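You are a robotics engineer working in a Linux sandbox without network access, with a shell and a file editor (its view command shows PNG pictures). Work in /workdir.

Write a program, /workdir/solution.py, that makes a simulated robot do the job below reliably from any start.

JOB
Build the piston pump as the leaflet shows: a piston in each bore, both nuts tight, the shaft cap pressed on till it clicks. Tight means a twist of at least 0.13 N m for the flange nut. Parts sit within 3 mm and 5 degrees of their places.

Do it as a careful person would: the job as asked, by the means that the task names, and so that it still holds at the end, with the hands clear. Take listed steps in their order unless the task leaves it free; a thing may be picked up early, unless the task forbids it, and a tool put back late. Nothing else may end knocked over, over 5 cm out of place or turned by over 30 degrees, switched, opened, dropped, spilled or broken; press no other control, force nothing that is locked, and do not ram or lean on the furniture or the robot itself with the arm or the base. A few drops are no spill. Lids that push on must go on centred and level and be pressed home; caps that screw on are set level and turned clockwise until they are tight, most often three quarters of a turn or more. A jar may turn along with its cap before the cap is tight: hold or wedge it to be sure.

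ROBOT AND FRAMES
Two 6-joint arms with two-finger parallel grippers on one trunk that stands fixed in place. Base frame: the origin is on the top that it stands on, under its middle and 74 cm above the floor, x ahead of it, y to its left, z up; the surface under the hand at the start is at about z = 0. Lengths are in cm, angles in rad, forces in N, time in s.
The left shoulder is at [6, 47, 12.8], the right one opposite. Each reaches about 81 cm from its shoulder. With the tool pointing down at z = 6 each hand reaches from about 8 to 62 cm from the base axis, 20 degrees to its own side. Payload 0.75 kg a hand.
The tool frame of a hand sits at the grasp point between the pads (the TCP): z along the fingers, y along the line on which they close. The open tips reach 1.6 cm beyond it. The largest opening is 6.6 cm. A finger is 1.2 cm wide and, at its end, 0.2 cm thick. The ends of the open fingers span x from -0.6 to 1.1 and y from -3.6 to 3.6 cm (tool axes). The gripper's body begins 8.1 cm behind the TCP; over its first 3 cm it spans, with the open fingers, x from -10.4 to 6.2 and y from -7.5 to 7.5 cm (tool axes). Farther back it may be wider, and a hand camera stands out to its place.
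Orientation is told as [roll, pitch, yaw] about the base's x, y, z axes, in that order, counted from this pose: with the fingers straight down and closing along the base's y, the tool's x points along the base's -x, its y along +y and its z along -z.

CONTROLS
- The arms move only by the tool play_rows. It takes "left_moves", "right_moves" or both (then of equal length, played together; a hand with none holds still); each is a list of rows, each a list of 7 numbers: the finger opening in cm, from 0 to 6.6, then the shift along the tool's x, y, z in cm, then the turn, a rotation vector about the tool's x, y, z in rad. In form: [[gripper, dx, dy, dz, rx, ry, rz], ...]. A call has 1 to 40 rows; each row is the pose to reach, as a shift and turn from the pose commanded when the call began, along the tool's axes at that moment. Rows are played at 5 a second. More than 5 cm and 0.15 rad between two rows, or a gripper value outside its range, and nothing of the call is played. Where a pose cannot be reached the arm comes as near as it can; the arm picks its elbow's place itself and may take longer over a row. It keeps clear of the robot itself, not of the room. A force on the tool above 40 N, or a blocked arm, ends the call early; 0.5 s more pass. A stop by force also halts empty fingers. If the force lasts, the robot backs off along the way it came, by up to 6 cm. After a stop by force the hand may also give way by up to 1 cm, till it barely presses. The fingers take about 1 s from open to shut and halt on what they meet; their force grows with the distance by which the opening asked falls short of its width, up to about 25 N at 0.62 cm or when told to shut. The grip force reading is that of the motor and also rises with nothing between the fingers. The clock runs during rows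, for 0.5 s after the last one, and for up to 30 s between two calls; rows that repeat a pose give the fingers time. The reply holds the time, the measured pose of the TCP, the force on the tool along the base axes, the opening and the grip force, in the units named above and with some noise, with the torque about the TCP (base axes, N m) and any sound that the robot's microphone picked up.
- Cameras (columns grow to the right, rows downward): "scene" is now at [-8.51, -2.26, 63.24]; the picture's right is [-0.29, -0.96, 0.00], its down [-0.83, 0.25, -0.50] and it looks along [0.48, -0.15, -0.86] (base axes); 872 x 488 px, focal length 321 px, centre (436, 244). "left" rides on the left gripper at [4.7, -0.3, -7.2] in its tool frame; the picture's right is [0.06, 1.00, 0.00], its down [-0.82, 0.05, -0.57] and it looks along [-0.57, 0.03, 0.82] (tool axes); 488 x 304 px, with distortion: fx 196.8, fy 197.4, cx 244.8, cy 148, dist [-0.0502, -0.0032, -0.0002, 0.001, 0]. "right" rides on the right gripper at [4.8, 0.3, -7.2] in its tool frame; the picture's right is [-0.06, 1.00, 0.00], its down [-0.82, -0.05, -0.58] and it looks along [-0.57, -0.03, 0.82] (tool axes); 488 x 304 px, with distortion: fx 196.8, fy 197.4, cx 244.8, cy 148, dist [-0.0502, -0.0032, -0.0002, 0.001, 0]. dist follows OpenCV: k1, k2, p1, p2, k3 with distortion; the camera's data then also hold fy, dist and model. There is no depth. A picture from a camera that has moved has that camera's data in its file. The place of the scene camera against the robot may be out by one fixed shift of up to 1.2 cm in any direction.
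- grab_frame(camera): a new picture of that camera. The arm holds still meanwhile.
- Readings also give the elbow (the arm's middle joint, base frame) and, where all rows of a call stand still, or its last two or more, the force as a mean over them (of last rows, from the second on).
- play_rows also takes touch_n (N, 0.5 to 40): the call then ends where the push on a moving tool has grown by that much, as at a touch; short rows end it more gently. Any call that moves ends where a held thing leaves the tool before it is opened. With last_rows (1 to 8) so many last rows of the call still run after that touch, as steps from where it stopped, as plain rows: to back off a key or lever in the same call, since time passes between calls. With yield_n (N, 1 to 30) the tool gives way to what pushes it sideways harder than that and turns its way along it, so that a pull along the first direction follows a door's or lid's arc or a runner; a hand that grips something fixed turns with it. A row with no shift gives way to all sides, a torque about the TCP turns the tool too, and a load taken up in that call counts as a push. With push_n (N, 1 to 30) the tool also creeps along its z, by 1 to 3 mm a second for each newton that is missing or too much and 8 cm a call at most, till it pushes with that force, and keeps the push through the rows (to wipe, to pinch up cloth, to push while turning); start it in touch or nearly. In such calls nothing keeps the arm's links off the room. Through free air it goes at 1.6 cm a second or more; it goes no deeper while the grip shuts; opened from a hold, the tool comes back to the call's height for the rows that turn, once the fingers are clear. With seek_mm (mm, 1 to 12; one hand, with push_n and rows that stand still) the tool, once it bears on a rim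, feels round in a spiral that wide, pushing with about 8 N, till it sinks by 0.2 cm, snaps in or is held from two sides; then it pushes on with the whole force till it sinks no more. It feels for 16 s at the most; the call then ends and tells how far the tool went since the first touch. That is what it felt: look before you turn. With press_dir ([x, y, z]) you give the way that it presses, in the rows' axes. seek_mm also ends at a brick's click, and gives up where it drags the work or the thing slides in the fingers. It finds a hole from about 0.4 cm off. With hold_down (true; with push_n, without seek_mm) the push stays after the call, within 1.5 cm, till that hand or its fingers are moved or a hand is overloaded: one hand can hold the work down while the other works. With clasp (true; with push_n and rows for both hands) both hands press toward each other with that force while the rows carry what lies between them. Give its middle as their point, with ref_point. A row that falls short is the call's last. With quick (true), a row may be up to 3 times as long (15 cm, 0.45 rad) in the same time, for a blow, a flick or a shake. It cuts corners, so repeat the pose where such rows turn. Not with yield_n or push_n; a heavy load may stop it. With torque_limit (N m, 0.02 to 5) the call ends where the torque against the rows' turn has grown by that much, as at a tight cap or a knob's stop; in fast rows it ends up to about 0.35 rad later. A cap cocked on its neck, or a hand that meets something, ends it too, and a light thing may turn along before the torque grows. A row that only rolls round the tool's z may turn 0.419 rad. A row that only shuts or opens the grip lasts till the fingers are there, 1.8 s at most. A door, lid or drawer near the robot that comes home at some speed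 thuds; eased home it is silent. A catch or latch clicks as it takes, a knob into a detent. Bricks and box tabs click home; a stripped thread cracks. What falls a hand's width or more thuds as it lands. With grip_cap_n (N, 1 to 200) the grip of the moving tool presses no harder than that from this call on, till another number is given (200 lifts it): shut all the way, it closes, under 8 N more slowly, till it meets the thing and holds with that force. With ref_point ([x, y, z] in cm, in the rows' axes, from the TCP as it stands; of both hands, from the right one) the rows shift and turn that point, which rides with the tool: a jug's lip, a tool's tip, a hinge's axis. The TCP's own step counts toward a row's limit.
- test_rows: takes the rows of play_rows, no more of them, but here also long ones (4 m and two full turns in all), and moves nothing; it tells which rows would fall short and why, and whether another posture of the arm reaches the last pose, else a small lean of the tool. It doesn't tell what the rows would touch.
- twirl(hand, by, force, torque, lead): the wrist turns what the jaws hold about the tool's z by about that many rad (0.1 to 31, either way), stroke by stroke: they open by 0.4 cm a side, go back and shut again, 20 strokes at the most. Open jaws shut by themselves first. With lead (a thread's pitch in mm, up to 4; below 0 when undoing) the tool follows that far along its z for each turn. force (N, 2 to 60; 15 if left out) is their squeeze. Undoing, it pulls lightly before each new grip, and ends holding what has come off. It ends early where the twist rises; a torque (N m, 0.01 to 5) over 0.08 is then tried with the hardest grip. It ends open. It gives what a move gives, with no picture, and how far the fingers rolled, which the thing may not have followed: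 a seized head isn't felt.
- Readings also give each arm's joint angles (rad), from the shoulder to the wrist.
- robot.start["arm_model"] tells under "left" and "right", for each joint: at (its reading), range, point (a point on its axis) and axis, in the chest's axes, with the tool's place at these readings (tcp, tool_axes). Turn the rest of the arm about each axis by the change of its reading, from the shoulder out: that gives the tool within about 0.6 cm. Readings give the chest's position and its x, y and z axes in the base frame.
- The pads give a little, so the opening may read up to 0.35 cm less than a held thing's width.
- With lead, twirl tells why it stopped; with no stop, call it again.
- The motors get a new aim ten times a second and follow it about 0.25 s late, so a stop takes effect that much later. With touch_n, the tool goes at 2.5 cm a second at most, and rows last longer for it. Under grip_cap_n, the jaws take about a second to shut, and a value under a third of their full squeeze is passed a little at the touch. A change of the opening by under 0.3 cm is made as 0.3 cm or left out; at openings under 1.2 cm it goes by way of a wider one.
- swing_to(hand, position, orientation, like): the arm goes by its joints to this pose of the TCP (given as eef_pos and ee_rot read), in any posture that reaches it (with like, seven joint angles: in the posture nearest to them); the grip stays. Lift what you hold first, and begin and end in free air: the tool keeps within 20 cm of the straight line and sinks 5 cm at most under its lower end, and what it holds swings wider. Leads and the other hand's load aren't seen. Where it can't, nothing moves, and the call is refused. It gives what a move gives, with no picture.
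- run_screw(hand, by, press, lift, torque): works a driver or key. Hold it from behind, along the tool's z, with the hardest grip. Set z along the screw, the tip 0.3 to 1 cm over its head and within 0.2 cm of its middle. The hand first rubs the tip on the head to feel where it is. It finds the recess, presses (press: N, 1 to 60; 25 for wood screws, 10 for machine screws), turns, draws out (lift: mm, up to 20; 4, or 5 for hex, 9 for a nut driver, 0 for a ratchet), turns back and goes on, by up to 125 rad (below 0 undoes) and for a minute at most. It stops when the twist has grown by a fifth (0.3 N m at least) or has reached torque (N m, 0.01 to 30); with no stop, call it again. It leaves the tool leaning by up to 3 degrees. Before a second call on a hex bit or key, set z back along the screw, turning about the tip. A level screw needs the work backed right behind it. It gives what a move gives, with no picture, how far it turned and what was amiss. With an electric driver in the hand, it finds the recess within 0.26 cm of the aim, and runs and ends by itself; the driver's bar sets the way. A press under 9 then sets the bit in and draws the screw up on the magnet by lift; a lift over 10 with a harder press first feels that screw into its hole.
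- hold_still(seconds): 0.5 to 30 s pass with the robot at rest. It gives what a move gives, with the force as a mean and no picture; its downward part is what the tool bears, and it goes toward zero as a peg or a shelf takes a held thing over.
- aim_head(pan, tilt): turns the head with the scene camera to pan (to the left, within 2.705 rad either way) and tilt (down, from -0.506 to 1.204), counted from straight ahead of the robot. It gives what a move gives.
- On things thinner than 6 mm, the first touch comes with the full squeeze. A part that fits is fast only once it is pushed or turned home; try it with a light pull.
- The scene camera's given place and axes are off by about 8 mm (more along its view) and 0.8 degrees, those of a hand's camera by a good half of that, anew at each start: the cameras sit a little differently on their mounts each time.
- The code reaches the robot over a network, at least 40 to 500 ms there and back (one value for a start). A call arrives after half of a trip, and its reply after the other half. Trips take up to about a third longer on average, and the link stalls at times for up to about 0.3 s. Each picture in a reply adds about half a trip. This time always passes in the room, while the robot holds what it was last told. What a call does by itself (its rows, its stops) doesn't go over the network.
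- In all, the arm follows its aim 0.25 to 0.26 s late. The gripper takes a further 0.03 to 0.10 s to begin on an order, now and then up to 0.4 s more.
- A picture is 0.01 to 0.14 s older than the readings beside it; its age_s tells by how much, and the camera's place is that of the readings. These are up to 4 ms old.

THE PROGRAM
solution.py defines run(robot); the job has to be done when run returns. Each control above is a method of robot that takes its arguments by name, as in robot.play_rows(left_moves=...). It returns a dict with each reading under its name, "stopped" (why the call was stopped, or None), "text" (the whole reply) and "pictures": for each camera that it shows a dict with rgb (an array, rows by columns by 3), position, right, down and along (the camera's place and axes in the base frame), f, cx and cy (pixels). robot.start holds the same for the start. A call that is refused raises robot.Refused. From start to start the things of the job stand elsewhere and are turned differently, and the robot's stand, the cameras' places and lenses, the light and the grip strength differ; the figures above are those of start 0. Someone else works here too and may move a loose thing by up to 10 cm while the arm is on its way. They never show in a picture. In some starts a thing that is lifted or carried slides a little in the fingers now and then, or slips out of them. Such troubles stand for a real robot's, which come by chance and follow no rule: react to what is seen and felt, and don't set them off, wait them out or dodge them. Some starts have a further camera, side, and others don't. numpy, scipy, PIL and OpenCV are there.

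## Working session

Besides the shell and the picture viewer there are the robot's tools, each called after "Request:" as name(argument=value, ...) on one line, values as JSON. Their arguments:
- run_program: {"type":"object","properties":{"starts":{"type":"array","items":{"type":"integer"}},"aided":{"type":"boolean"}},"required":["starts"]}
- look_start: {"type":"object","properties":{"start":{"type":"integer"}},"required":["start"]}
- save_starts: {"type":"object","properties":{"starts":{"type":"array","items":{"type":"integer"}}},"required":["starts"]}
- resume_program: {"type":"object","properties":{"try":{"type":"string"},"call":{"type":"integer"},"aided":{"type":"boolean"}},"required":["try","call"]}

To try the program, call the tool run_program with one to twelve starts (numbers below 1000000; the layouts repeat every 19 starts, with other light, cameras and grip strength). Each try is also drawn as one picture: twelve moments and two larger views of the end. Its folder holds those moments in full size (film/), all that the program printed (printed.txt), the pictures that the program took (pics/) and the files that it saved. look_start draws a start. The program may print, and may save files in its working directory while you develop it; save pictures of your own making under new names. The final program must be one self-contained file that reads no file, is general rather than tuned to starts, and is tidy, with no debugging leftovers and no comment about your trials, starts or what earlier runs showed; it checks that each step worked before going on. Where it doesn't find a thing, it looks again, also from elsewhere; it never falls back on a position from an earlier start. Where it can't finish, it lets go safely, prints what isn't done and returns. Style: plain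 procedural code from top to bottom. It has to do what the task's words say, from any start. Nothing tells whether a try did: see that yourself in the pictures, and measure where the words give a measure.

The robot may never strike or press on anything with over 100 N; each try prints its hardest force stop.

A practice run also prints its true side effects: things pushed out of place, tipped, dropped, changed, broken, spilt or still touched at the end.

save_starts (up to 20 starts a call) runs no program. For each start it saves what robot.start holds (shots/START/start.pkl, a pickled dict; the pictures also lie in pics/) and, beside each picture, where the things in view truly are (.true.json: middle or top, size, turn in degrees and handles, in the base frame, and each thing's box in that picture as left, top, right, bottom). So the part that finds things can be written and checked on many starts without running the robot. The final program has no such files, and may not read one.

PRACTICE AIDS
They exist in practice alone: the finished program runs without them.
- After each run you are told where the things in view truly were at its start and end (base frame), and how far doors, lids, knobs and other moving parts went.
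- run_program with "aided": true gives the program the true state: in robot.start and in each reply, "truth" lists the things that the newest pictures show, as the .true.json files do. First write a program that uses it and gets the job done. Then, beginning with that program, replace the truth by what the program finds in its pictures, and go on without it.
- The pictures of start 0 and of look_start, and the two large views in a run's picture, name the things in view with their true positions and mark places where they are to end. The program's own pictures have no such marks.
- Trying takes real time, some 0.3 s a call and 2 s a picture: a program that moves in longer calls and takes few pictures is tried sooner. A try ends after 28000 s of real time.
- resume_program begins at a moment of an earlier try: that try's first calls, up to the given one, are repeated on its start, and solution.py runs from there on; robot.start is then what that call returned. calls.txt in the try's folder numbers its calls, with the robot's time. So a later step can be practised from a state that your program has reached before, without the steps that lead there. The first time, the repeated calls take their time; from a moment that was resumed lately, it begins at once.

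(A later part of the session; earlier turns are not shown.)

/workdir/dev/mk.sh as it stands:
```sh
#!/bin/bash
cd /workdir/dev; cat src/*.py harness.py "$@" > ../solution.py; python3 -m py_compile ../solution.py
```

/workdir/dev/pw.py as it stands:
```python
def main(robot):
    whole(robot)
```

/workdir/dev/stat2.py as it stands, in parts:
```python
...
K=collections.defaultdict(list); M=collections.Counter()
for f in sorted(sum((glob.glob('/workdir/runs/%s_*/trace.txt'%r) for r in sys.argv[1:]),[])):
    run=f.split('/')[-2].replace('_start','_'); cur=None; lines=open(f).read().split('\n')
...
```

Request:
run_program(starts=[152,153,154,155,156,157,158,159,160,161,162,163])

```text
start 152: the program ran to its end; ended at 1562 s after 839 calls; force stops 0; side effects: none; picture: runs/086_start152/film.png
truly, at the start (base frame, cm): valve plate middle [43.1, 32.2, 2.7], turned -99.0 degrees; cylinder barrel middle [9.4, -13.6, 2.5], turned -91.0 degrees; guide collar middle [19.4, -20.8, 1.9], turned -91.0 degrees; retainer plate middle [41.8, 23.8, 2.6], turned -99.0 degrees; piston middle [5.6, 26.7, 3.6], turned -106.0 degrees; piston middle [4.5, 22.9, 3.6], turned -106.0 degrees; piston middle [3.4, 19.0, 3.6], turned -106.0 degrees; piston middle [2.3, 15.2, 3.6], turned -106.0 degrees; piston middle [8.9, 23.7, 3.6], turned -106.0 degrees; piston middle [7.8, 19.9, 3.6], turned -106.0 degrees; piston middle [6.7, 16.0, 3.6], turned -106.0 degrees; drive shaft middle [19.2, -31.8, 6.6], turned -91.0 degrees; thrust plate middle [40.5, 15.4, 2.7], turned -99.0 degrees; shaft bearing middle [19.1, -26.3, 1.8], turned -91.0 degrees; pump housing middle [31.3, -31.8, 4.9], turned -99.0 degrees; flange nut middle [14.6, -20.7, 1.9], turned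 -91.0 degrees
truly, at the end (base frame, cm): cylinder barrel middle [23.5, 0.0, 7.1], turned -90.0 degrees; guide collar middle [23.6, 0.1, 9.3], turned -88.0 degrees; retainer plate middle [23.5, 0.1, 9.8], turned -143.0 degrees; piston middle [22.6, 1.9, 8.1], turned -82.0 degrees; piston middle [21.5, 0.5, 8.1], turned -107.0 degrees; piston middle [25.2, -1.3, 8.1], turned -81.0 degrees; drive shaft middle [23.6, 0.0, 11.0], turned -76.0 degrees; thrust plate middle [23.5, 0.1, 10.7], turned -133.0 degrees; shaft bearing middle [23.5, 0.1, 11.6], turned -81.0 degrees; pump housing middle [23.6, 0.0, 8.9], turned -90.0 degrees; flange nut middle [23.5, -6.8, 5.9], turned -68.0 degrees; flange nut middle [23.5, 6.8, 5.9], turned -85.0 degrees; shaft cap middle [23.6, 0.1, 15.8], turned -95.0 degrees; shaft holder middle [17.1, -26.3, 2.0], turned -92.0 degrees; plate holder middle [41.7, 23.9, 1.4], turned -98.0 degrees
The nut stops at 0.29 N m.
The nut stops at 0.32 N m.
The pump is built.

start 153: the program ran to its end; ended at 1464 s after 915 calls; force stops 0; side effects: none; picture: runs/086_start153/film.png
truly, at the start (base frame, cm): valve plate middle [44.5, 35.6, 2.7], turned -88.0 degrees; cylinder barrel middle [15.8, -10.8, 2.5], turned -86.0 degrees; guide collar middle [26.6, -25.2, 1.9], turned -125.0 degrees; retainer plate middle [44.8, 27.1, 2.6], turned -88.0 degrees; piston middle [12.8, 22.0, 3.6], turned -78.0 degrees; piston middle [13.7, 18.1, 3.6], turned -78.0 degrees; drive shaft middle [20.3, -34.3, 6.6], turned -125.0 degrees; thrust plate middle [45.1, 18.6, 2.7], turned -88.0 degrees; shaft bearing middle [23.3, -29.6, 1.8], turned -125.0 degrees; pump housing middle [46.8, -22.3, 4.9], turned -81.0 degrees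; flange nut middle [22.6, -22.5, 1.9], turned -125.0 degrees; flange nut middle [19.8, -26.6, 1.9], turned -125.0 degrees; shaft holder middle [21.6, -28.5, 2.0], turned -125.0 degrees; piston holder middle [10.9, 21.6, 1.5], turned -78.0 degrees; plate holder middle [44.8, 27.1, 1.4], turned -88.0 degrees
truly, at the end (base frame, cm): valve plate middle [28.5, 5.0, 4.3], turned -90.0 degrees; cylinder barrel middle [28.5, 5.0, 7.1], turned -89.0 degrees; guide collar middle [28.5, 5.0, 9.3], turned -116.0 degrees; retainer plate middle [28.5, 5.0, 9.8], turned -141.0 degrees; drive shaft middle [28.5, 5.1, 11.0], turned -96.0 degrees; thrust plate middle [28.5, 5.0, 10.7], turned -98.0 degrees; shaft bearing middle [28.5, 5.0, 11.6], turned -114.0 degrees; pump housing middle [28.5, 5.1, 8.9], turned -90.0 degrees; flange nut middle [28.5, -1.8, 5.9], turned -85.0 degrees; flange nut middle [28.5, 11.8, 5.9], turned -122.0 degrees; shaft cap middle [28.5, 5.1, 15.8], turned -114.0 degrees; shaft holder middle [21.5, -28.6, 2.0], turned -125.0 degrees; plate holder middle [44.7, 27.2, 1.4], turned -88.0 degrees
The shaft rack has to be found again.
The shaft rack has to be found again.
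The nut 1 has to be found again.
The nut stops at 0.32 N m.
The nut stops at 0.33 N m.
The pump is built.

start 154: the program ran to its end; ended at 1320 s after 865 calls; force stops 0; side effects: none; picture: runs/086_start154/film.png
truly, at the start (base frame, cm): valve plate middle [40.4, 26.6, 2.7], turned -100.0 degrees; cylinder barrel middle [13.5, -6.5, 2.5], turned -120.0 degrees; guide collar middle [19.6, -23.1, 1.9], turned -95.0 degrees; retainer plate middle [38.8, 18.2, 2.6], turned -100.0 degrees; piston middle [8.3, 28.7, 3.6], turned -60.0 degrees; piston middle [10.3, 25.3, 3.6], turned -60.0 degrees; piston middle [12.3, 21.8, 3.6], turned -60.0 degrees; piston middle [14.3, 18.4, 3.6], turned -60.0 degrees; piston middle [12.8, 29.0, 3.6], turned -60.0 degrees; piston middle [14.8, 25.6, 3.6], turned -60.0 degrees; piston middle [16.8, 22.1, 3.6], turned -60.0 degrees; drive shaft middle [18.5, -34.0, 6.6], turned -95.0 degrees; thrust plate middle [37.3, 9.9, 2.7], turned -100.0 degrees; shaft bearing middle [18.9, -28.5, 1.8], turned -95.0 degrees; pump housing middle [37.6, -24.1, 4.9], turned -86.0 degrees; flange nut middle [14.8, -22.6, 1.9], turned -95.0 degrees
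truly, at the end (base frame, cm): drive shaft middle [23.5, 0.0, 11.0], turned -79.0 degrees; pump housing middle [23.5, 0.1, 8.9], turned -90.0 degrees; flange nut middle [23.5, -6.8, 5.9], turned -71.0 degrees; flange nut middle [23.5, 6.8, 5.9], turned -86.0 degrees; shaft cap middle [23.5, 0.0, 15.8], turned -110.0 degrees; shaft holder middle [16.8, -28.4, 2.0], turned -96.0 degrees
The thrust plate has slipped out.
The nut stops at 0.33 N m.
The nut stops at 0.30 N m.
The pump is built.

start 155: the program ran to its end; ended at 1513 s after 880 calls; force stops 0; side effects: none; picture: runs/086_start155/film.png
truly, at the start (base frame, cm): valve plate middle [41.5, 23.5, 2.7], turned -90.0 degrees; cylinder barrel middle [22.5, -19.0, 2.5], turned -109.0 degrees; guide collar middle [22.3, -32.8, 1.9], turned -62.0 degrees; retainer plate middle [41.6, 15.0, 2.6], turned -90.0 degrees; piston middle [15.8, 27.2, 3.6], turned -115.0 degrees; piston middle [14.2, 23.6, 3.6], turned -115.0 degrees; piston middle [12.5, 20.0, 3.6], turned -115.0 degrees; piston middle [10.8, 16.3, 3.6], turned -115.0 degrees; piston middle [18.6, 23.7, 3.6], turned -115.0 degrees; piston middle [17.0, 20.1, 3.6], turned -115.0 degrees; piston middle [15.3, 16.5, 3.6], turned -115.0 degrees; drive shaft middle [27.4, -42.5, 6.6], turned -62.0 degrees; thrust plate middle [41.6, 6.5, 2.7], turned -90.0 degrees; shaft bearing middle [24.7, -37.7, 1.8], turned -62.0 degrees; pump housing middle [41.8, -31.8, 4.9], turned -98.0 degrees; flange nut middle [18.1, -35.0, 1.9], turned -62.0 degrees
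truly, at the end (base frame, cm): drive shaft middle [28.5, -5.0, 11.0], turned -7.0 degrees; pump housing middle [28.4, -5.0, 8.9], turned -90.0 degrees; flange nut middle [28.5, -11.8, 5.9], turned -1.0 degrees; flange nut middle [28.5, 1.8, 5.9], turned -34.0 degrees; shaft cap middle [28.5, -5.0, 15.8], turned -12.0 degrees; shaft holder middle [22.9, -38.7, 2.0], turned -62.0 degrees
The nut stops at 0.31 N m.
The nut stops at 0.28 N m.
The pump is built.

start 156: the program ran to its end; ended at 1709 s after 1001 calls; force stops 0; side effects: none; picture: runs/086_start156/film.png
truly, at the start (base frame, cm): valve plate middle [1.6, -30.3, 2.7], turned 77.0 degrees; cylinder barrel middle [33.0, 10.9, 2.5], turned 97.0 degrees; guide collar middle [20.2, 18.1, 1.9], turned 87.0 degrees; retainer plate middle [3.6, -22.0, 2.6], turned 77.0 degrees; piston middle [23.6, -33.5, 3.6], turned 100.0 degrees; piston middle [22.9, -29.6, 3.6], turned 100.0 degrees; piston middle [22.2, -25.7, 3.6], turned 100.0 degrees; piston middle [21.5, -21.7, 3.6], turned 100.0 degrees; piston middle [19.3, -32.3, 3.6], turned 100.0 degrees; piston middle [18.6, -28.3, 3.6], turned 100.0 degrees; piston middle [17.9, -24.4, 3.6], turned 100.0 degrees; drive shaft middle [20.7, 29.1, 6.6], turned 87.0 degrees; thrust plate middle [5.6, -13.8, 2.7], turned 77.0 degrees; shaft bearing middle [20.6, 23.6, 1.8], turned 87.0 degrees; pump housing middle [1.4, 25.9, 4.9], turned 104.0 degrees; flange nut middle [25.0, 17.9, 1.9], turned 87.0 degrees
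truly, at the end (base frame, cm): pump housing middle [16.5, 0.0, 8.9], turned 90.0 degrees; flange nut middle [16.5, 6.8, 5.9], turned 59.0 degrees; flange nut middle [16.5, -6.8, 5.9], turned 86.0 degrees; shaft cap middle [16.5, 0.0, 15.8], turned 52.0 degrees; piston holder middle [20.6, -28.0, 1.5], turned 100.0 degrees; shaft holder middle [22.6, 23.5, 2.0], turned 87.0 degrees
The valve plate has slipped out.
The retainer has to be found again.
The housing has to be found again.
The nut stops at 0.33 N m.
The nut stops at 0.26 N m.
The pump is built.

start 157: the program ran to its end; ended at 1537 s after 844 calls; force stops 0; side effects: none; picture: runs/086_start157/film.png
truly, at the start (base frame, cm): valve plate middle [42.3, 31.3, 2.7], turned -79.0 degrees; cylinder barrel middle [15.0, -2.3, 2.5], turned -94.0 degrees; guide collar middle [25.2, -16.8, 1.9], turned -129.0 degrees; retainer plate middle [43.8, 22.9, 2.6], turned -79.0 degrees; piston middle [9.1, 29.5, 3.6], turned -102.0 degrees; piston middle [8.2, 25.6, 3.6], turned -102.0 degrees; piston middle [7.3, 21.7, 3.6], turned -102.0 degrees; piston middle [6.5, 17.8, 3.6], turned -102.0 degrees; piston middle [12.5, 26.7, 3.6], turned -102.0 degrees; piston middle [11.7, 22.8, 3.6], turned -102.0 degrees; piston middle [10.8, 18.9, 3.6], turned -102.0 degrees; drive shaft middle [18.2, -25.4, 6.6], turned -129.0 degrees; thrust plate middle [45.4, 14.6, 2.7], turned -79.0 degrees; shaft bearing middle [21.5, -21.0, 1.8], turned -129.0 degrees; pump housing middle [44.4, -18.8, 4.9], turned -110.0 degrees; flange nut middle [21.4, -13.8, 1.9], turned -129.0 degrees
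truly, at the end (base frame, cm): pump housing middle [28.5, 5.0, 8.9], turned -90.0 degrees; flange nut middle [28.5, -1.8, 5.9], turned -128.0 degrees; flange nut middle [28.5, 11.8, 5.9], turned -97.0 degrees; shaft cap middle [28.6, 5.0, 15.8], turned -112.0 degrees; plate holder middle [43.8, 23.0, 1.4], turned -79.0 degrees
The nut stops at 0.29 N m.
The nut stops at 0.28 N m.
The pump is built.

start 158: the program ran to its end; ended at 1945 s after 1053 calls; force stops 3, the hardest at 40 N; side effects: none; picture: runs/086_start158/film.png
truly, at the start (base frame, cm): valve plate middle [29.0, -44.7, 2.7], turned 96.0 degrees; cylinder barrel middle [61.4, 1.3, 2.5], turned 121.0 degrees; guide collar middle [64.0, 13.9, 1.9], turned 104.0 degrees; retainer plate middle [28.1, -36.2, 2.6], turned 96.0 degrees; piston middle [50.8, -43.9, 3.6], turned 57.0 degrees; piston middle [53.0, -40.6, 3.6], turned 57.0 degrees; piston middle [55.1, -37.2, 3.6], turned 57.0 degrees; piston middle [57.3, -33.8, 3.6], turned 57.0 degrees; piston middle [48.5, -40.1, 3.6], turned 57.0 degrees; piston middle [50.7, -36.7, 3.6], turned 57.0 degrees; piston middle [52.8, -33.4, 3.6], turned 57.0 degrees; drive shaft middle [61.4, 24.6, 6.6], turned 104.0 degrees; thrust plate middle [27.2, -27.8, 2.7], turned 96.0 degrees; shaft bearing middle [62.9, 19.3, 1.8], turned 104.0 degrees; pump housing middle [40.6, 12.7, 4.9], turned 72.0 degrees; flange nut middle [68.7, 15.1, 1.9], turned 104.0 degrees
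truly, at the end (base frame, cm): valve plate middle [46.5, -10.0, 4.3], turned 90.0 degrees; cylinder barrel middle [46.5, -10.0, 7.1], turned 39.0 degrees; guide collar middle [46.5, -10.1, 9.3], turned 113.0 degrees; retainer plate middle [46.5, -10.1, 9.8], turned 90.0 degrees; piston middle [48.5, -10.5, 8.1], turned 97.0 degrees; piston middle [48.1, -8.7, 8.1], turned 94.0 degrees; piston middle [46.5, -7.9, 8.0], turned 80.0 degrees; piston middle [44.8, -8.8, 8.1], turned 92.0 degrees; piston middle [44.4, -10.5, 8.1], turned 88.0 degrees; piston middle [45.6, -11.9, 8.1], turned 82.0 degrees; piston middle [47.4, -11.9, 8.1], turned 81.0 degrees; drive shaft middle [61.5, -2.4, 0.8], turned -132.0 degrees; thrust plate middle [27.4, -28.9, 2.7], turned 96.0 degrees; shaft bearing middle [62.9, 19.3, 1.8], turned 104.0 degrees; pump housing middle [40.6, 12.7, 4.9], turned 72.0 degrees; flange nut middle [68.7, 15.1, 1.9], turned 104.0 degrees
The barrel has slipped out.
The collar has to be found again.
The collar has slipped out.
The collar has to be found again.
The collar has slipped out.
The collar has to be found again.
The collar has slipped out.
The shaft has slipped out.
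The shaft has to be found again.
The shaft has to be found again.
The shaft has to be found again.
The shaft has to be found again.
The shaft has to be found again.
The shaft has to be found again.
The shaft has to be found again.
The shaft has to be found again.
The shaft has to be found again.
The shaft has to be found again.
The shaft has to be found again.
Stopped by Stuck('the right arm is blocked'). Not done: shaft, thrust plate, bearing, housing, nuts, cap

start 159: the program ran to its end; ended at 1677 s after 894 calls; force stops 0; side effects: none; picture: runs/086_start159/film.png
truly, at the start (base frame, cm): valve plate middle [37.0, 20.9, 2.7], turned -61.0 degrees; cylinder barrel middle [25.8, -19.5, 2.5], turned -121.0 degrees; guide collar middle [15.0, -21.7, 1.9], turned -119.0 degrees; retainer plate middle [41.2, 13.5, 2.6], turned -61.0 degrees; piston middle [7.3, 24.3, 3.6], turned -91.0 degrees; piston middle [7.3, 20.3, 3.6], turned -91.0 degrees; piston middle [7.2, 16.3, 3.6], turned -91.0 degrees; piston middle [7.2, 12.3, 3.6], turned -91.0 degrees; piston middle [11.3, 22.2, 3.6], turned -91.0 degrees; piston middle [11.2, 18.2, 3.6], turned -91.0 degrees; piston middle [11.2, 14.2, 3.6], turned -91.0 degrees; drive shaft middle [9.7, -31.3, 6.6], turned -119.0 degrees; thrust plate middle [45.4, 6.1, 2.7], turned -61.0 degrees; shaft bearing middle [12.2, -26.4, 1.8], turned -119.0 degrees; pump housing middle [40.2, -23.3, 4.9], turned -84.0 degrees; flange nut middle [10.8, -19.4, 1.9], turned -119.0 degrees
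truly, at the end (base frame, cm): drive shaft middle [28.5, -5.0, 11.0], turned -135.0 degrees; pump housing middle [28.6, -4.9, 8.9], turned -90.0 degrees; flange nut middle [28.5, -11.8, 5.9], turned -128.0 degrees; flange nut middle [28.5, 1.8, 5.9], turned -157.0 degrees; shaft cap middle [28.5, -5.0, 15.8], turned -163.0 degrees
The nut stops at 0.30 N m.
The nut stops at 0.32 N m.
The pump is built.

start 160: the program ran to its end; ended at 1517 s after 917 calls; force stops 0; side effects: none; picture: runs/086_start160/film.png
truly, at the start (base frame, cm): valve plate middle [44.0, 32.8, 2.7], turned -96.0 degrees; cylinder barrel middle [18.5, -1.9, 2.5], turned -83.0 degrees; guide collar middle [16.6, -22.9, 1.9], turned -91.0 degrees; retainer plate middle [43.1, 24.4, 2.6], turned -96.0 degrees; drive shaft middle [16.4, -33.9, 6.6], turned -91.0 degrees; thrust plate middle [42.3, 15.9, 2.7], turned -96.0 degrees; shaft bearing middle [16.3, -28.4, 1.8], turned -91.0 degrees; pump housing middle [45.5, -20.4, 4.9], turned -99.0 degrees; flange nut middle [11.8, -22.9, 1.9], turned -91.0 degrees; flange nut middle [11.7, -27.9, 1.9], turned -91.0 degrees; shaft cap middle [11.4, -32.9, 2.2], turned -91.0 degrees; plate holder middle [43.1, 24.4, 1.4], turned -96.0 degrees; shaft holder middle [14.3, -28.4, 2.0], turned -91.0 degrees; piston holder middle [10.1, 25.5, 1.5], turned -90.0 degrees
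truly, at the end (base frame, cm): valve plate middle [28.5, 5.0, 4.3], turned -89.0 degrees; cylinder barrel middle [28.5, 5.0, 7.1], turned -91.0 degrees; guide collar middle [28.5, 5.1, 9.3], turned -93.0 degrees; retainer plate middle [28.5, 5.0, 9.8], turned -40.0 degrees; drive shaft middle [28.6, 5.0, 11.0], turned 51.0 degrees; thrust plate middle [28.6, 5.0, 10.7], turned -79.0 degrees; shaft bearing middle [28.5, 5.0, 11.6], turned -5.0 degrees; pump housing middle [28.6, 5.1, 8.9], turned -90.0 degrees; flange nut middle [28.5, -1.8, 5.9], turned -70.0 degrees; flange nut middle [28.5, 11.8, 5.9], turned -45.0 degrees; shaft cap middle [28.6, 5.0, 15.8], turned 35.0 degrees; plate holder middle [43.1, 24.5, 1.4], turned -96.0 degrees; shaft holder middle [14.3, -28.4, 2.0], turned -91.0 degrees
The retainer has slipped out.
The nut stops at 0.32 N m.
The nut stops at 0.29 N m.
The pump is built.

start 161: the program ran to its end; ended at 1438 s after 879 calls; force stops 0; side effects: none; picture: runs/086_start161/film.png
truly, at the start (base frame, cm): valve plate middle [44.4, 19.5, 2.7], turned -88.0 degrees; cylinder barrel middle [12.1, -10.7, 2.5], turned -94.0 degrees; retainer plate middle [44.7, 11.0, 2.6], turned -88.0 degrees; piston middle [19.8, 20.0, 3.6], turned -64.0 degrees; piston middle [21.6, 16.4, 3.6], turned -64.0 degrees; piston middle [23.3, 12.9, 3.6], turned -64.0 degrees; piston middle [25.1, 9.3, 3.6], turned -64.0 degrees; piston middle [24.3, 20.0, 3.6], turned -64.0 degrees; piston middle [26.0, 16.4, 3.6], turned -64.0 degrees; piston middle [27.8, 12.8, 3.6], turned -64.0 degrees; drive shaft middle [16.1, -30.7, 6.6], turned -57.0 degrees; thrust plate middle [45.0, 2.5, 2.7], turned -88.0 degrees; shaft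 bearing middle [13.0, -26.2, 1.8], turned -57.0 degrees; pump housing middle [47.0, -25.9, 4.9], turned -83.0 degrees; piston holder middle [24.2, 15.5, 1.5], turned -64.0 degrees; plate holder middle [44.7, 11.0, 1.4], turned -88.0 degrees
truly, at the end (base frame, cm): drive shaft middle [28.5, -5.0, 11.0], turned -62.0 degrees; pump housing middle [28.6, -5.1, 8.9], turned -90.0 degrees; flange nut middle [28.5, -11.8, 5.9], turned -71.0 degrees; flange nut middle [28.5, 1.8, 5.9], turned -96.0 degrees
The nut stops at 0.31 N m.
The nut stops at 0.27 N m.
The pump is built.

start 162: the program ran to its end; ended at 1505 s after 940 calls; force stops 0; side effects: none; picture: runs/086_start162/film.png
truly, at the start (base frame, cm): valve plate middle [46.4, 33.8, 2.7], turned -95.0 degrees; cylinder barrel middle [20.3, -10.8, 2.5], turned -121.0 degrees; guide collar middle [22.3, -22.0, 1.9], turned -109.0 degrees; retainer plate middle [45.7, 25.4, 2.6], turned -95.0 degrees; piston middle [18.3, 25.4, 3.6], turned -113.0 degrees; piston middle [16.7, 21.7, 3.6], turned -113.0 degrees; piston middle [15.2, 18.0, 3.6], turned -113.0 degrees; piston middle [13.6, 14.3, 3.6], turned -113.0 degrees; piston middle [21.2, 22.0, 3.6], turned -113.0 degrees; piston middle [19.6, 18.3, 3.6], turned -113.0 degrees; piston middle [18.1, 14.6, 3.6], turned -113.0 degrees; drive shaft middle [18.7, -32.4, 6.6], turned -109.0 degrees; thrust plate middle [44.9, 16.9, 2.7], turned -95.0 degrees; shaft bearing middle [20.4, -27.1, 1.8], turned -109.0 degrees; pump housing middle [44.5, -24.1, 4.9], turned -100.0 degrees; flange nut middle [17.8, -20.4, 1.9], turned -109.0 degrees
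truly, at the end (base frame, cm): valve plate middle [28.5, 5.0, 4.3], turned -90.0 degrees; cylinder barrel middle [28.5, 5.0, 7.1], turned -141.0 degrees; guide collar middle [28.5, 5.0, 9.3], turned -98.0 degrees; retainer plate middle [28.5, 5.0, 9.8], turned -141.0 degrees; drive shaft middle [28.5, 5.0, 11.0], turned -98.0 degrees; thrust plate middle [28.5, 5.0, 10.7], turned -106.0 degrees; shaft bearing middle [28.5, 5.0, 11.6], turned -117.0 degrees; pump housing middle [28.6, 5.1, 8.9], turned -90.0 degrees; flange nut middle [28.5, -1.8, 5.9], turned 166.0 degrees; flange nut middle [28.5, 11.8, 5.9], turned -45.0 degrees; shaft cap middle [28.6, 5.0, 15.8], turned -1.0 degrees; shaft holder middle [18.5, -26.5, 2.0], turned -109.0 degrees; plate holder middle [45.6, 25.4, 1.4], turned -95.0 degrees
The shaft rack has to be found again.
The shaft rack has to be found again.
The nut 1 has to be found again.
The nut stops at 0.30 N m.
The nut stops at 0.22 N m.
The nut stops at 0.30 N m.
The pump is built.

start 163: the program ran to its end; ended at 1560 s after 895 calls; force stops 0; side effects: none; picture: runs/086_start163/film.png
truly, at the start (base frame, cm): valve plate middle [47.9, 23.3, 2.7], turned -100.0 degrees; cylinder barrel middle [13.6, -22.4, 2.5], turned -87.0 degrees; guide collar middle [28.6, -26.1, 1.9], turned -100.0 degrees; retainer plate middle [46.4, 15.0, 2.6], turned -100.0 degrees; piston middle [22.8, 23.3, 3.6], turned -53.0 degrees; piston middle [25.2, 20.1, 3.6], turned -53.0 degrees; piston middle [27.6, 16.9, 3.6], turned -53.0 degrees; piston middle [30.0, 13.7, 3.6], turned -53.0 degrees; piston middle [27.2, 24.1, 3.6], turned -53.0 degrees; piston middle [29.6, 20.9, 3.6], turned -53.0 degrees; piston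 middle [32.0, 17.7, 3.6], turned -53.0 degrees; drive shaft middle [26.7, -36.9, 6.6], turned -100.0 degrees; thrust plate middle [44.9, 6.6, 2.7], turned -100.0 degrees; shaft bearing middle [27.4, -31.5, 1.8], turned -100.0 degrees; pump housing middle [41.1, -31.3, 4.9], turned -62.0 degrees; flange nut middle [23.9, -25.3, 1.9], turned -100.0 degrees
truly, at the end (base frame, cm): valve plate middle [28.5, -5.0, 4.3], turned -90.0 degrees; cylinder barrel middle [28.5, -5.0, 7.1], turned -91.0 degrees; retainer plate middle [28.5, -5.0, 9.8], turned -142.0 degrees; piston middle [27.7, -3.1, 8.1], turned -60.0 degrees; drive shaft middle [28.6, -5.0, 11.0], turned -61.0 degrees; thrust plate middle [28.6, -5.0, 10.7], turned -125.0 degrees; shaft bearing middle [28.6, -5.0, 11.6], turned -71.0 degrees; pump housing middle [28.5, -5.0, 8.9], turned -90.0 degrees; flange nut middle [28.5, -11.8, 5.9], turned -71.0 degrees; flange nut middle [28.5, 1.8, 5.9], turned -112.0 degrees; shaft cap middle [28.6, -5.0, 15.8], turned -59.0 degrees; shaft holder middle [25.5, -31.2, 2.0], turned -100.0 degrees
The nut stops at 0.33 N m.
The nut stops at 0.27 N m.
The pump is built.
```

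```bash
cd /workdir; cat dev/src/*.py | cmp - solution.py && echo same; ls runs | tail -13; ls runs/086_start158 runs/086_start158/film; ls runs/086_start158/pics | wc -l; ls runs/086_start158/pics | tail -30; grep -v "play_rows$\|grab_frame$" runs/086_start158/calls.txt | tail -40
```

```text
same
085_start6
086_start152
086_start153
086_start154
086_start155
086_start156
086_start157
086_start158
086_start159
086_start160
086_start161
086_start162
086_start163
runs/086_start158:
calls.txt
film
film.png
pics
printed.txt
solution.py

runs/086_start158/film:
00_0s.png
01_50s.png
02_105s.png
03_170s.png
04_278s.png
05_445s.png
06_689s.png
07_851s.png
08_1061s.png
09_1316s.png
10_1617s.png
11_1945s.png
598
951_left.json
951_left.png
953_left.json
953_left.png
955_left.json
955_left.png
957_left.json
957_left.png
966_left.json
966_left.png
968_left.json
968_left.png
970_left.json
970_left.png
972_left.json
972_left.png
974_left.json
974_left.png
976_left.json
976_left.png
986_left.json
986_left.png
988_left.json
988_left.png
990_left.json
990_left.png
992_left.json
992_left.png
994_left.json
994_left.png
2 2.9 s swing_to
4 5.8 s swing_to
83 134.4 s swing_to
200 331.4 s swing_to
286 477.2 s swing_to
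319 552.2 s swing_to
393 685.6 s hold_still
395 687.4 s hold_still
397 689.2 s hold_still
414 719.2 s hold_still
416 721.0 s hold_still
418 722.8 s hold_still
420 724.8 s hold_still
422 726.6 s hold_still
653 1083.2 s swing_to
1046 1933.5 s swing_to
1049 1936.8 s swing_to
1052 1940.1 s swing_to
```

View /workdir/runs/086_start158/film.png

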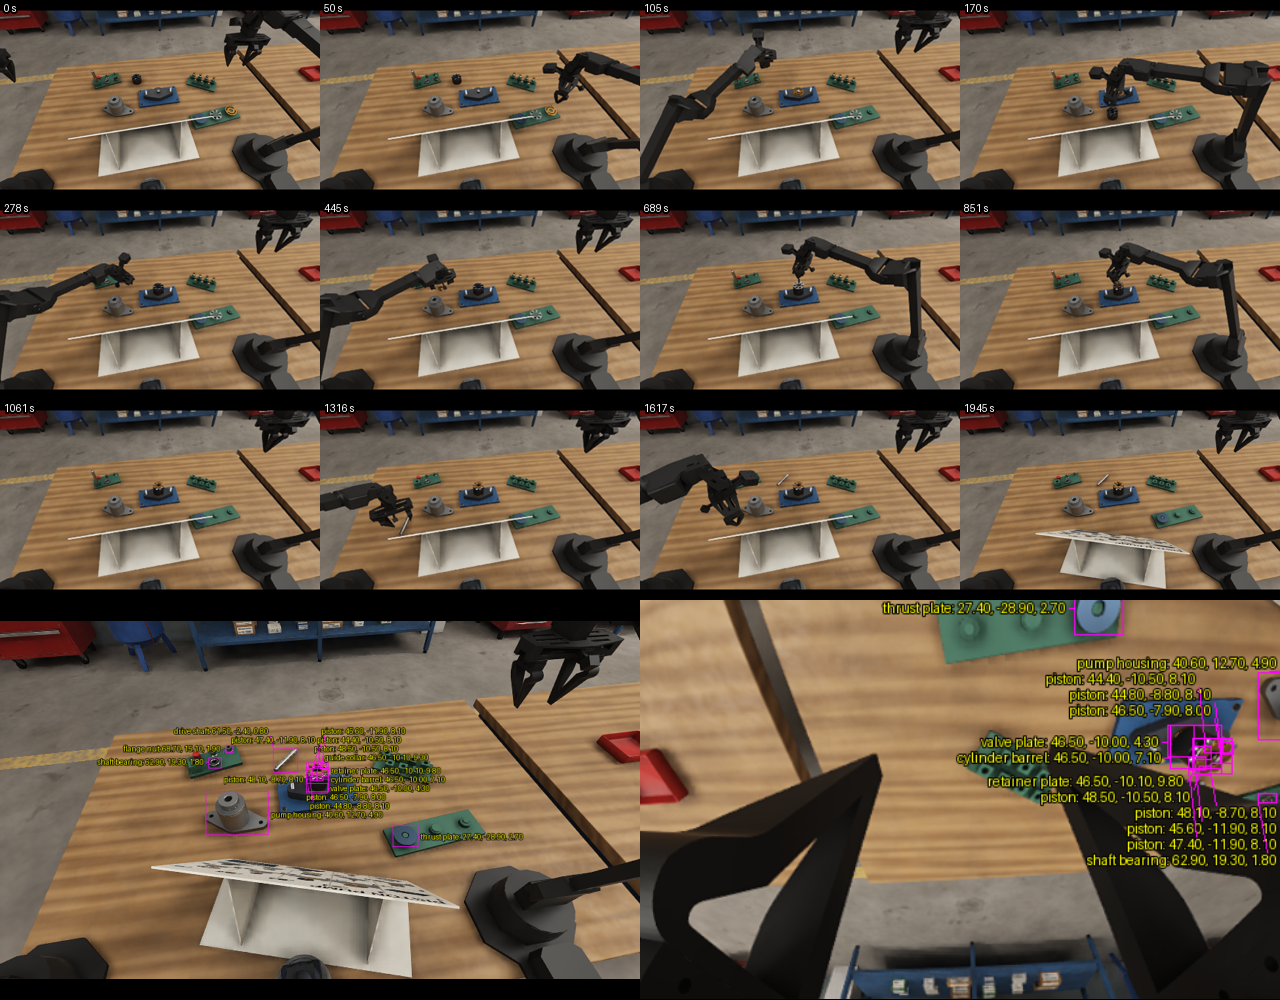

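```bash
cd /workdir; cat > /tmp/m1.py <<'E'
import cv2,glob,sys,numpy as np
runs=sorted(glob.glob('/workdir/runs/%s_*'%sys.argv[1])); ims=[]
for r in runs:
    f=sorted(glob.glob(r+'/film/*.png')); a,b=cv2.imread(f[0]),cv2.imread(f[-1])
    im=np.hstack([cv2.resize(x,(480,270),interpolation=cv2.INTER_AREA) for x in (a,b)])
    cv2.putText(im,r.split('start')[-1],(5,20),0,0.7,(0,255,255),2); ims.append(im)
print(a.shape)
ims+=[0*ims[0]]*(-len(ims)%2)
cv2.imwrite('/tmp/m1.png',np.vstack([np.hstack(ims[k:k+2]) for k in range(0,len(ims),2)]))
E
python3 /tmp/m1.py 086
```

```text
(400, 640, 3)
```

View /tmp/m1.png

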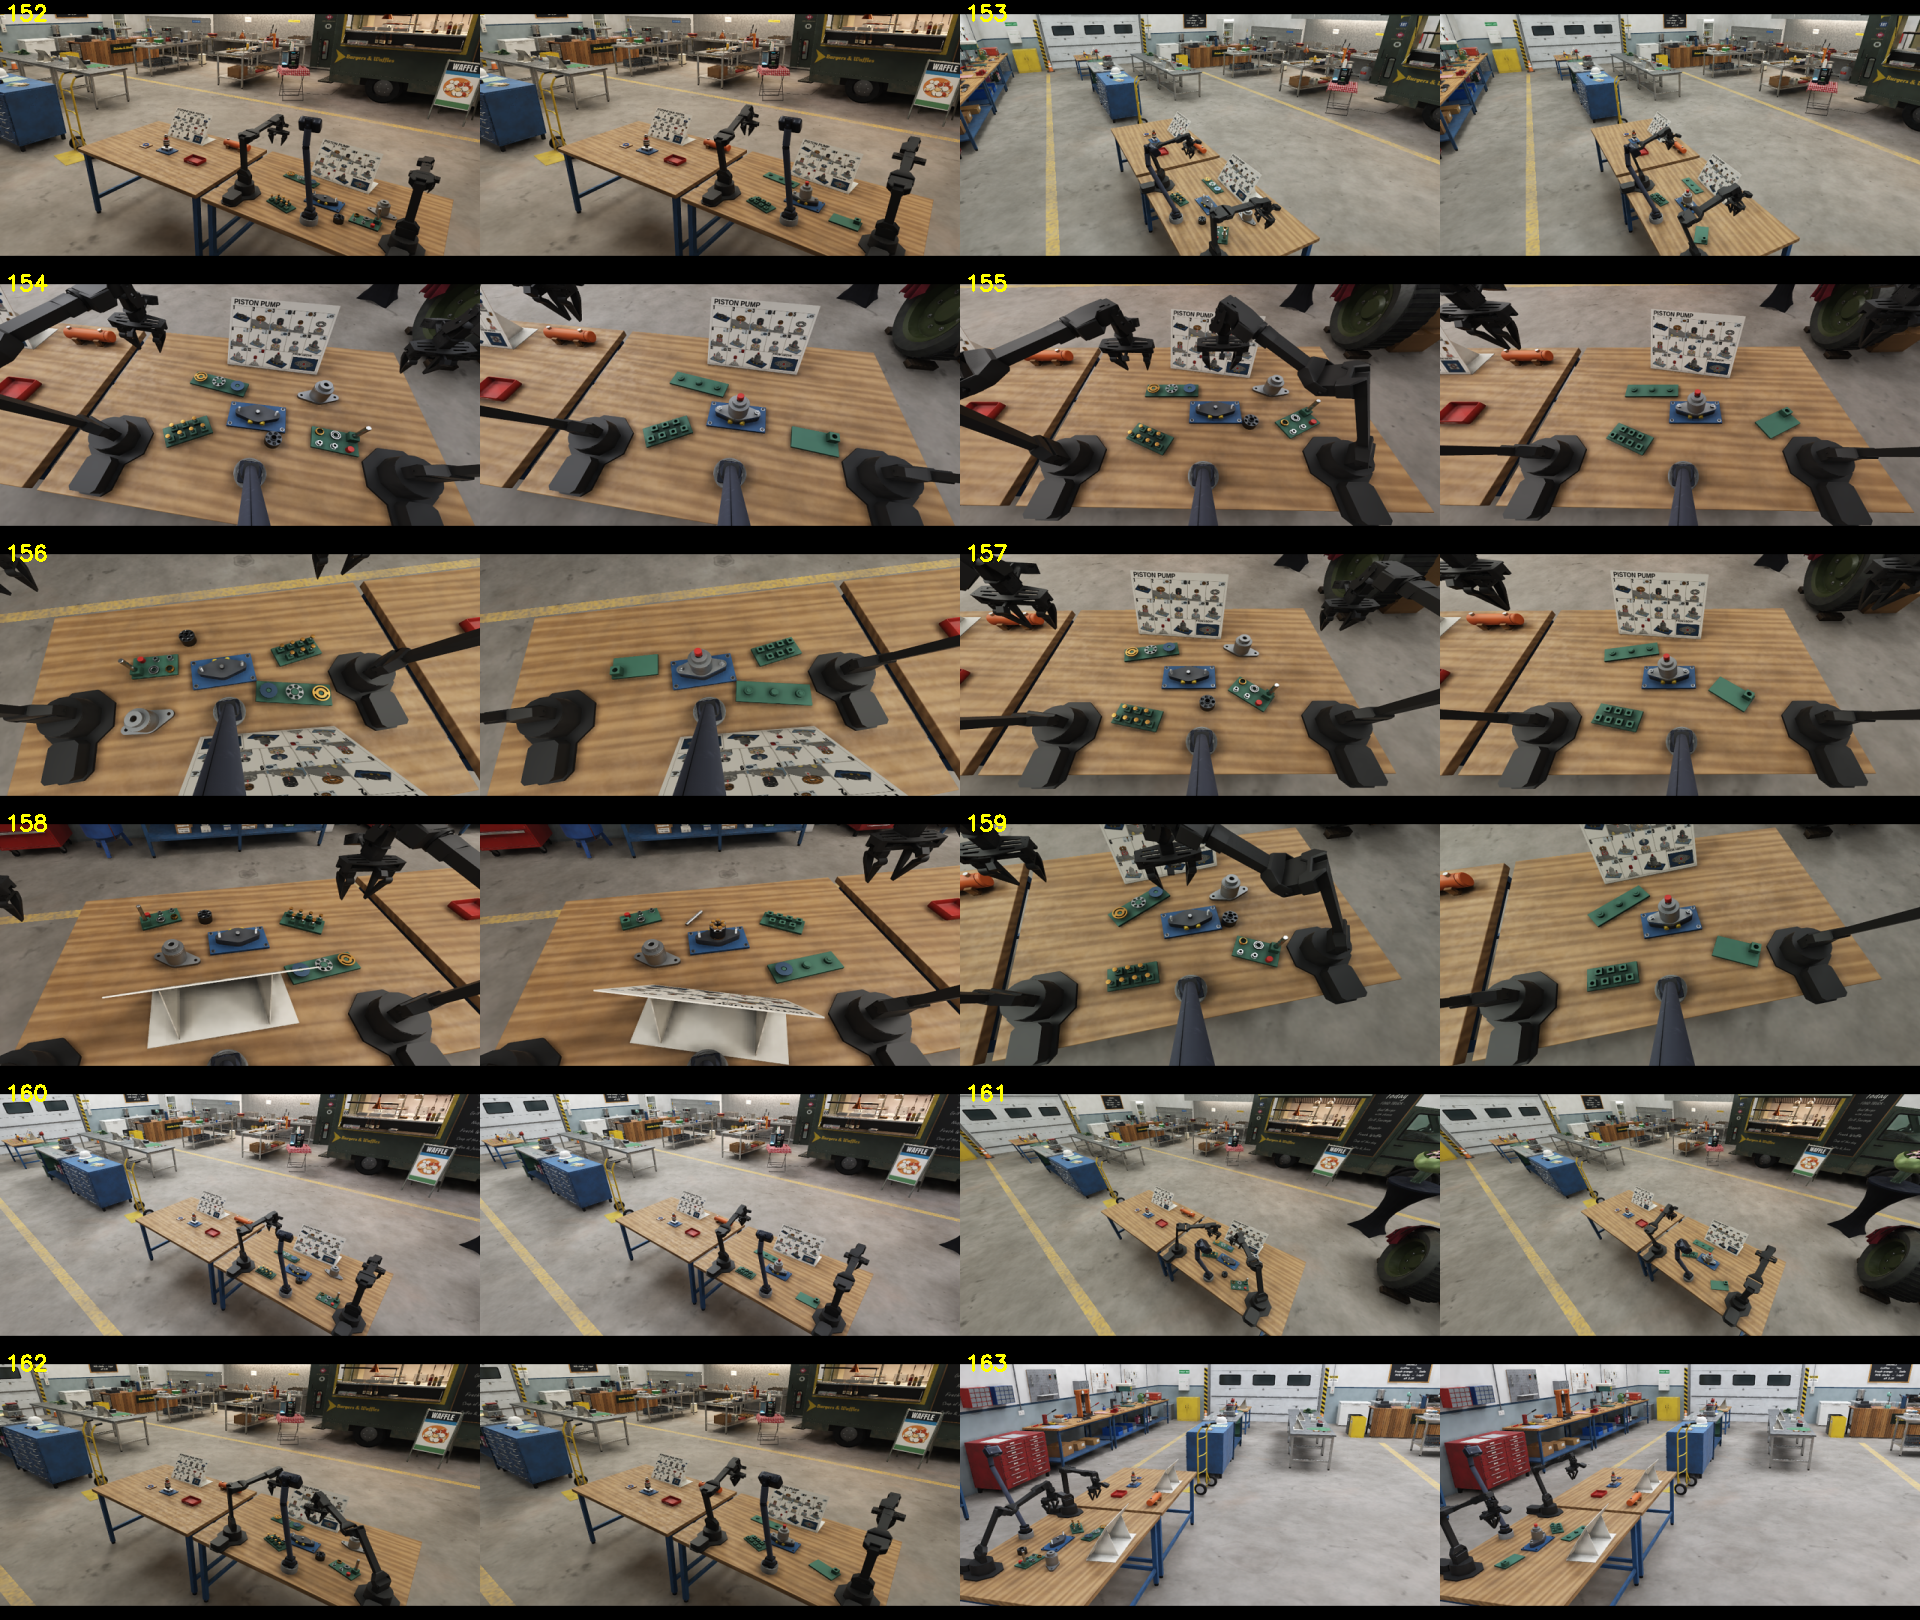

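```bash
cd /workdir/dev; cp ../solution.py final_v19.py; ./mk.sh pw.py
```

```text
(no output)
```

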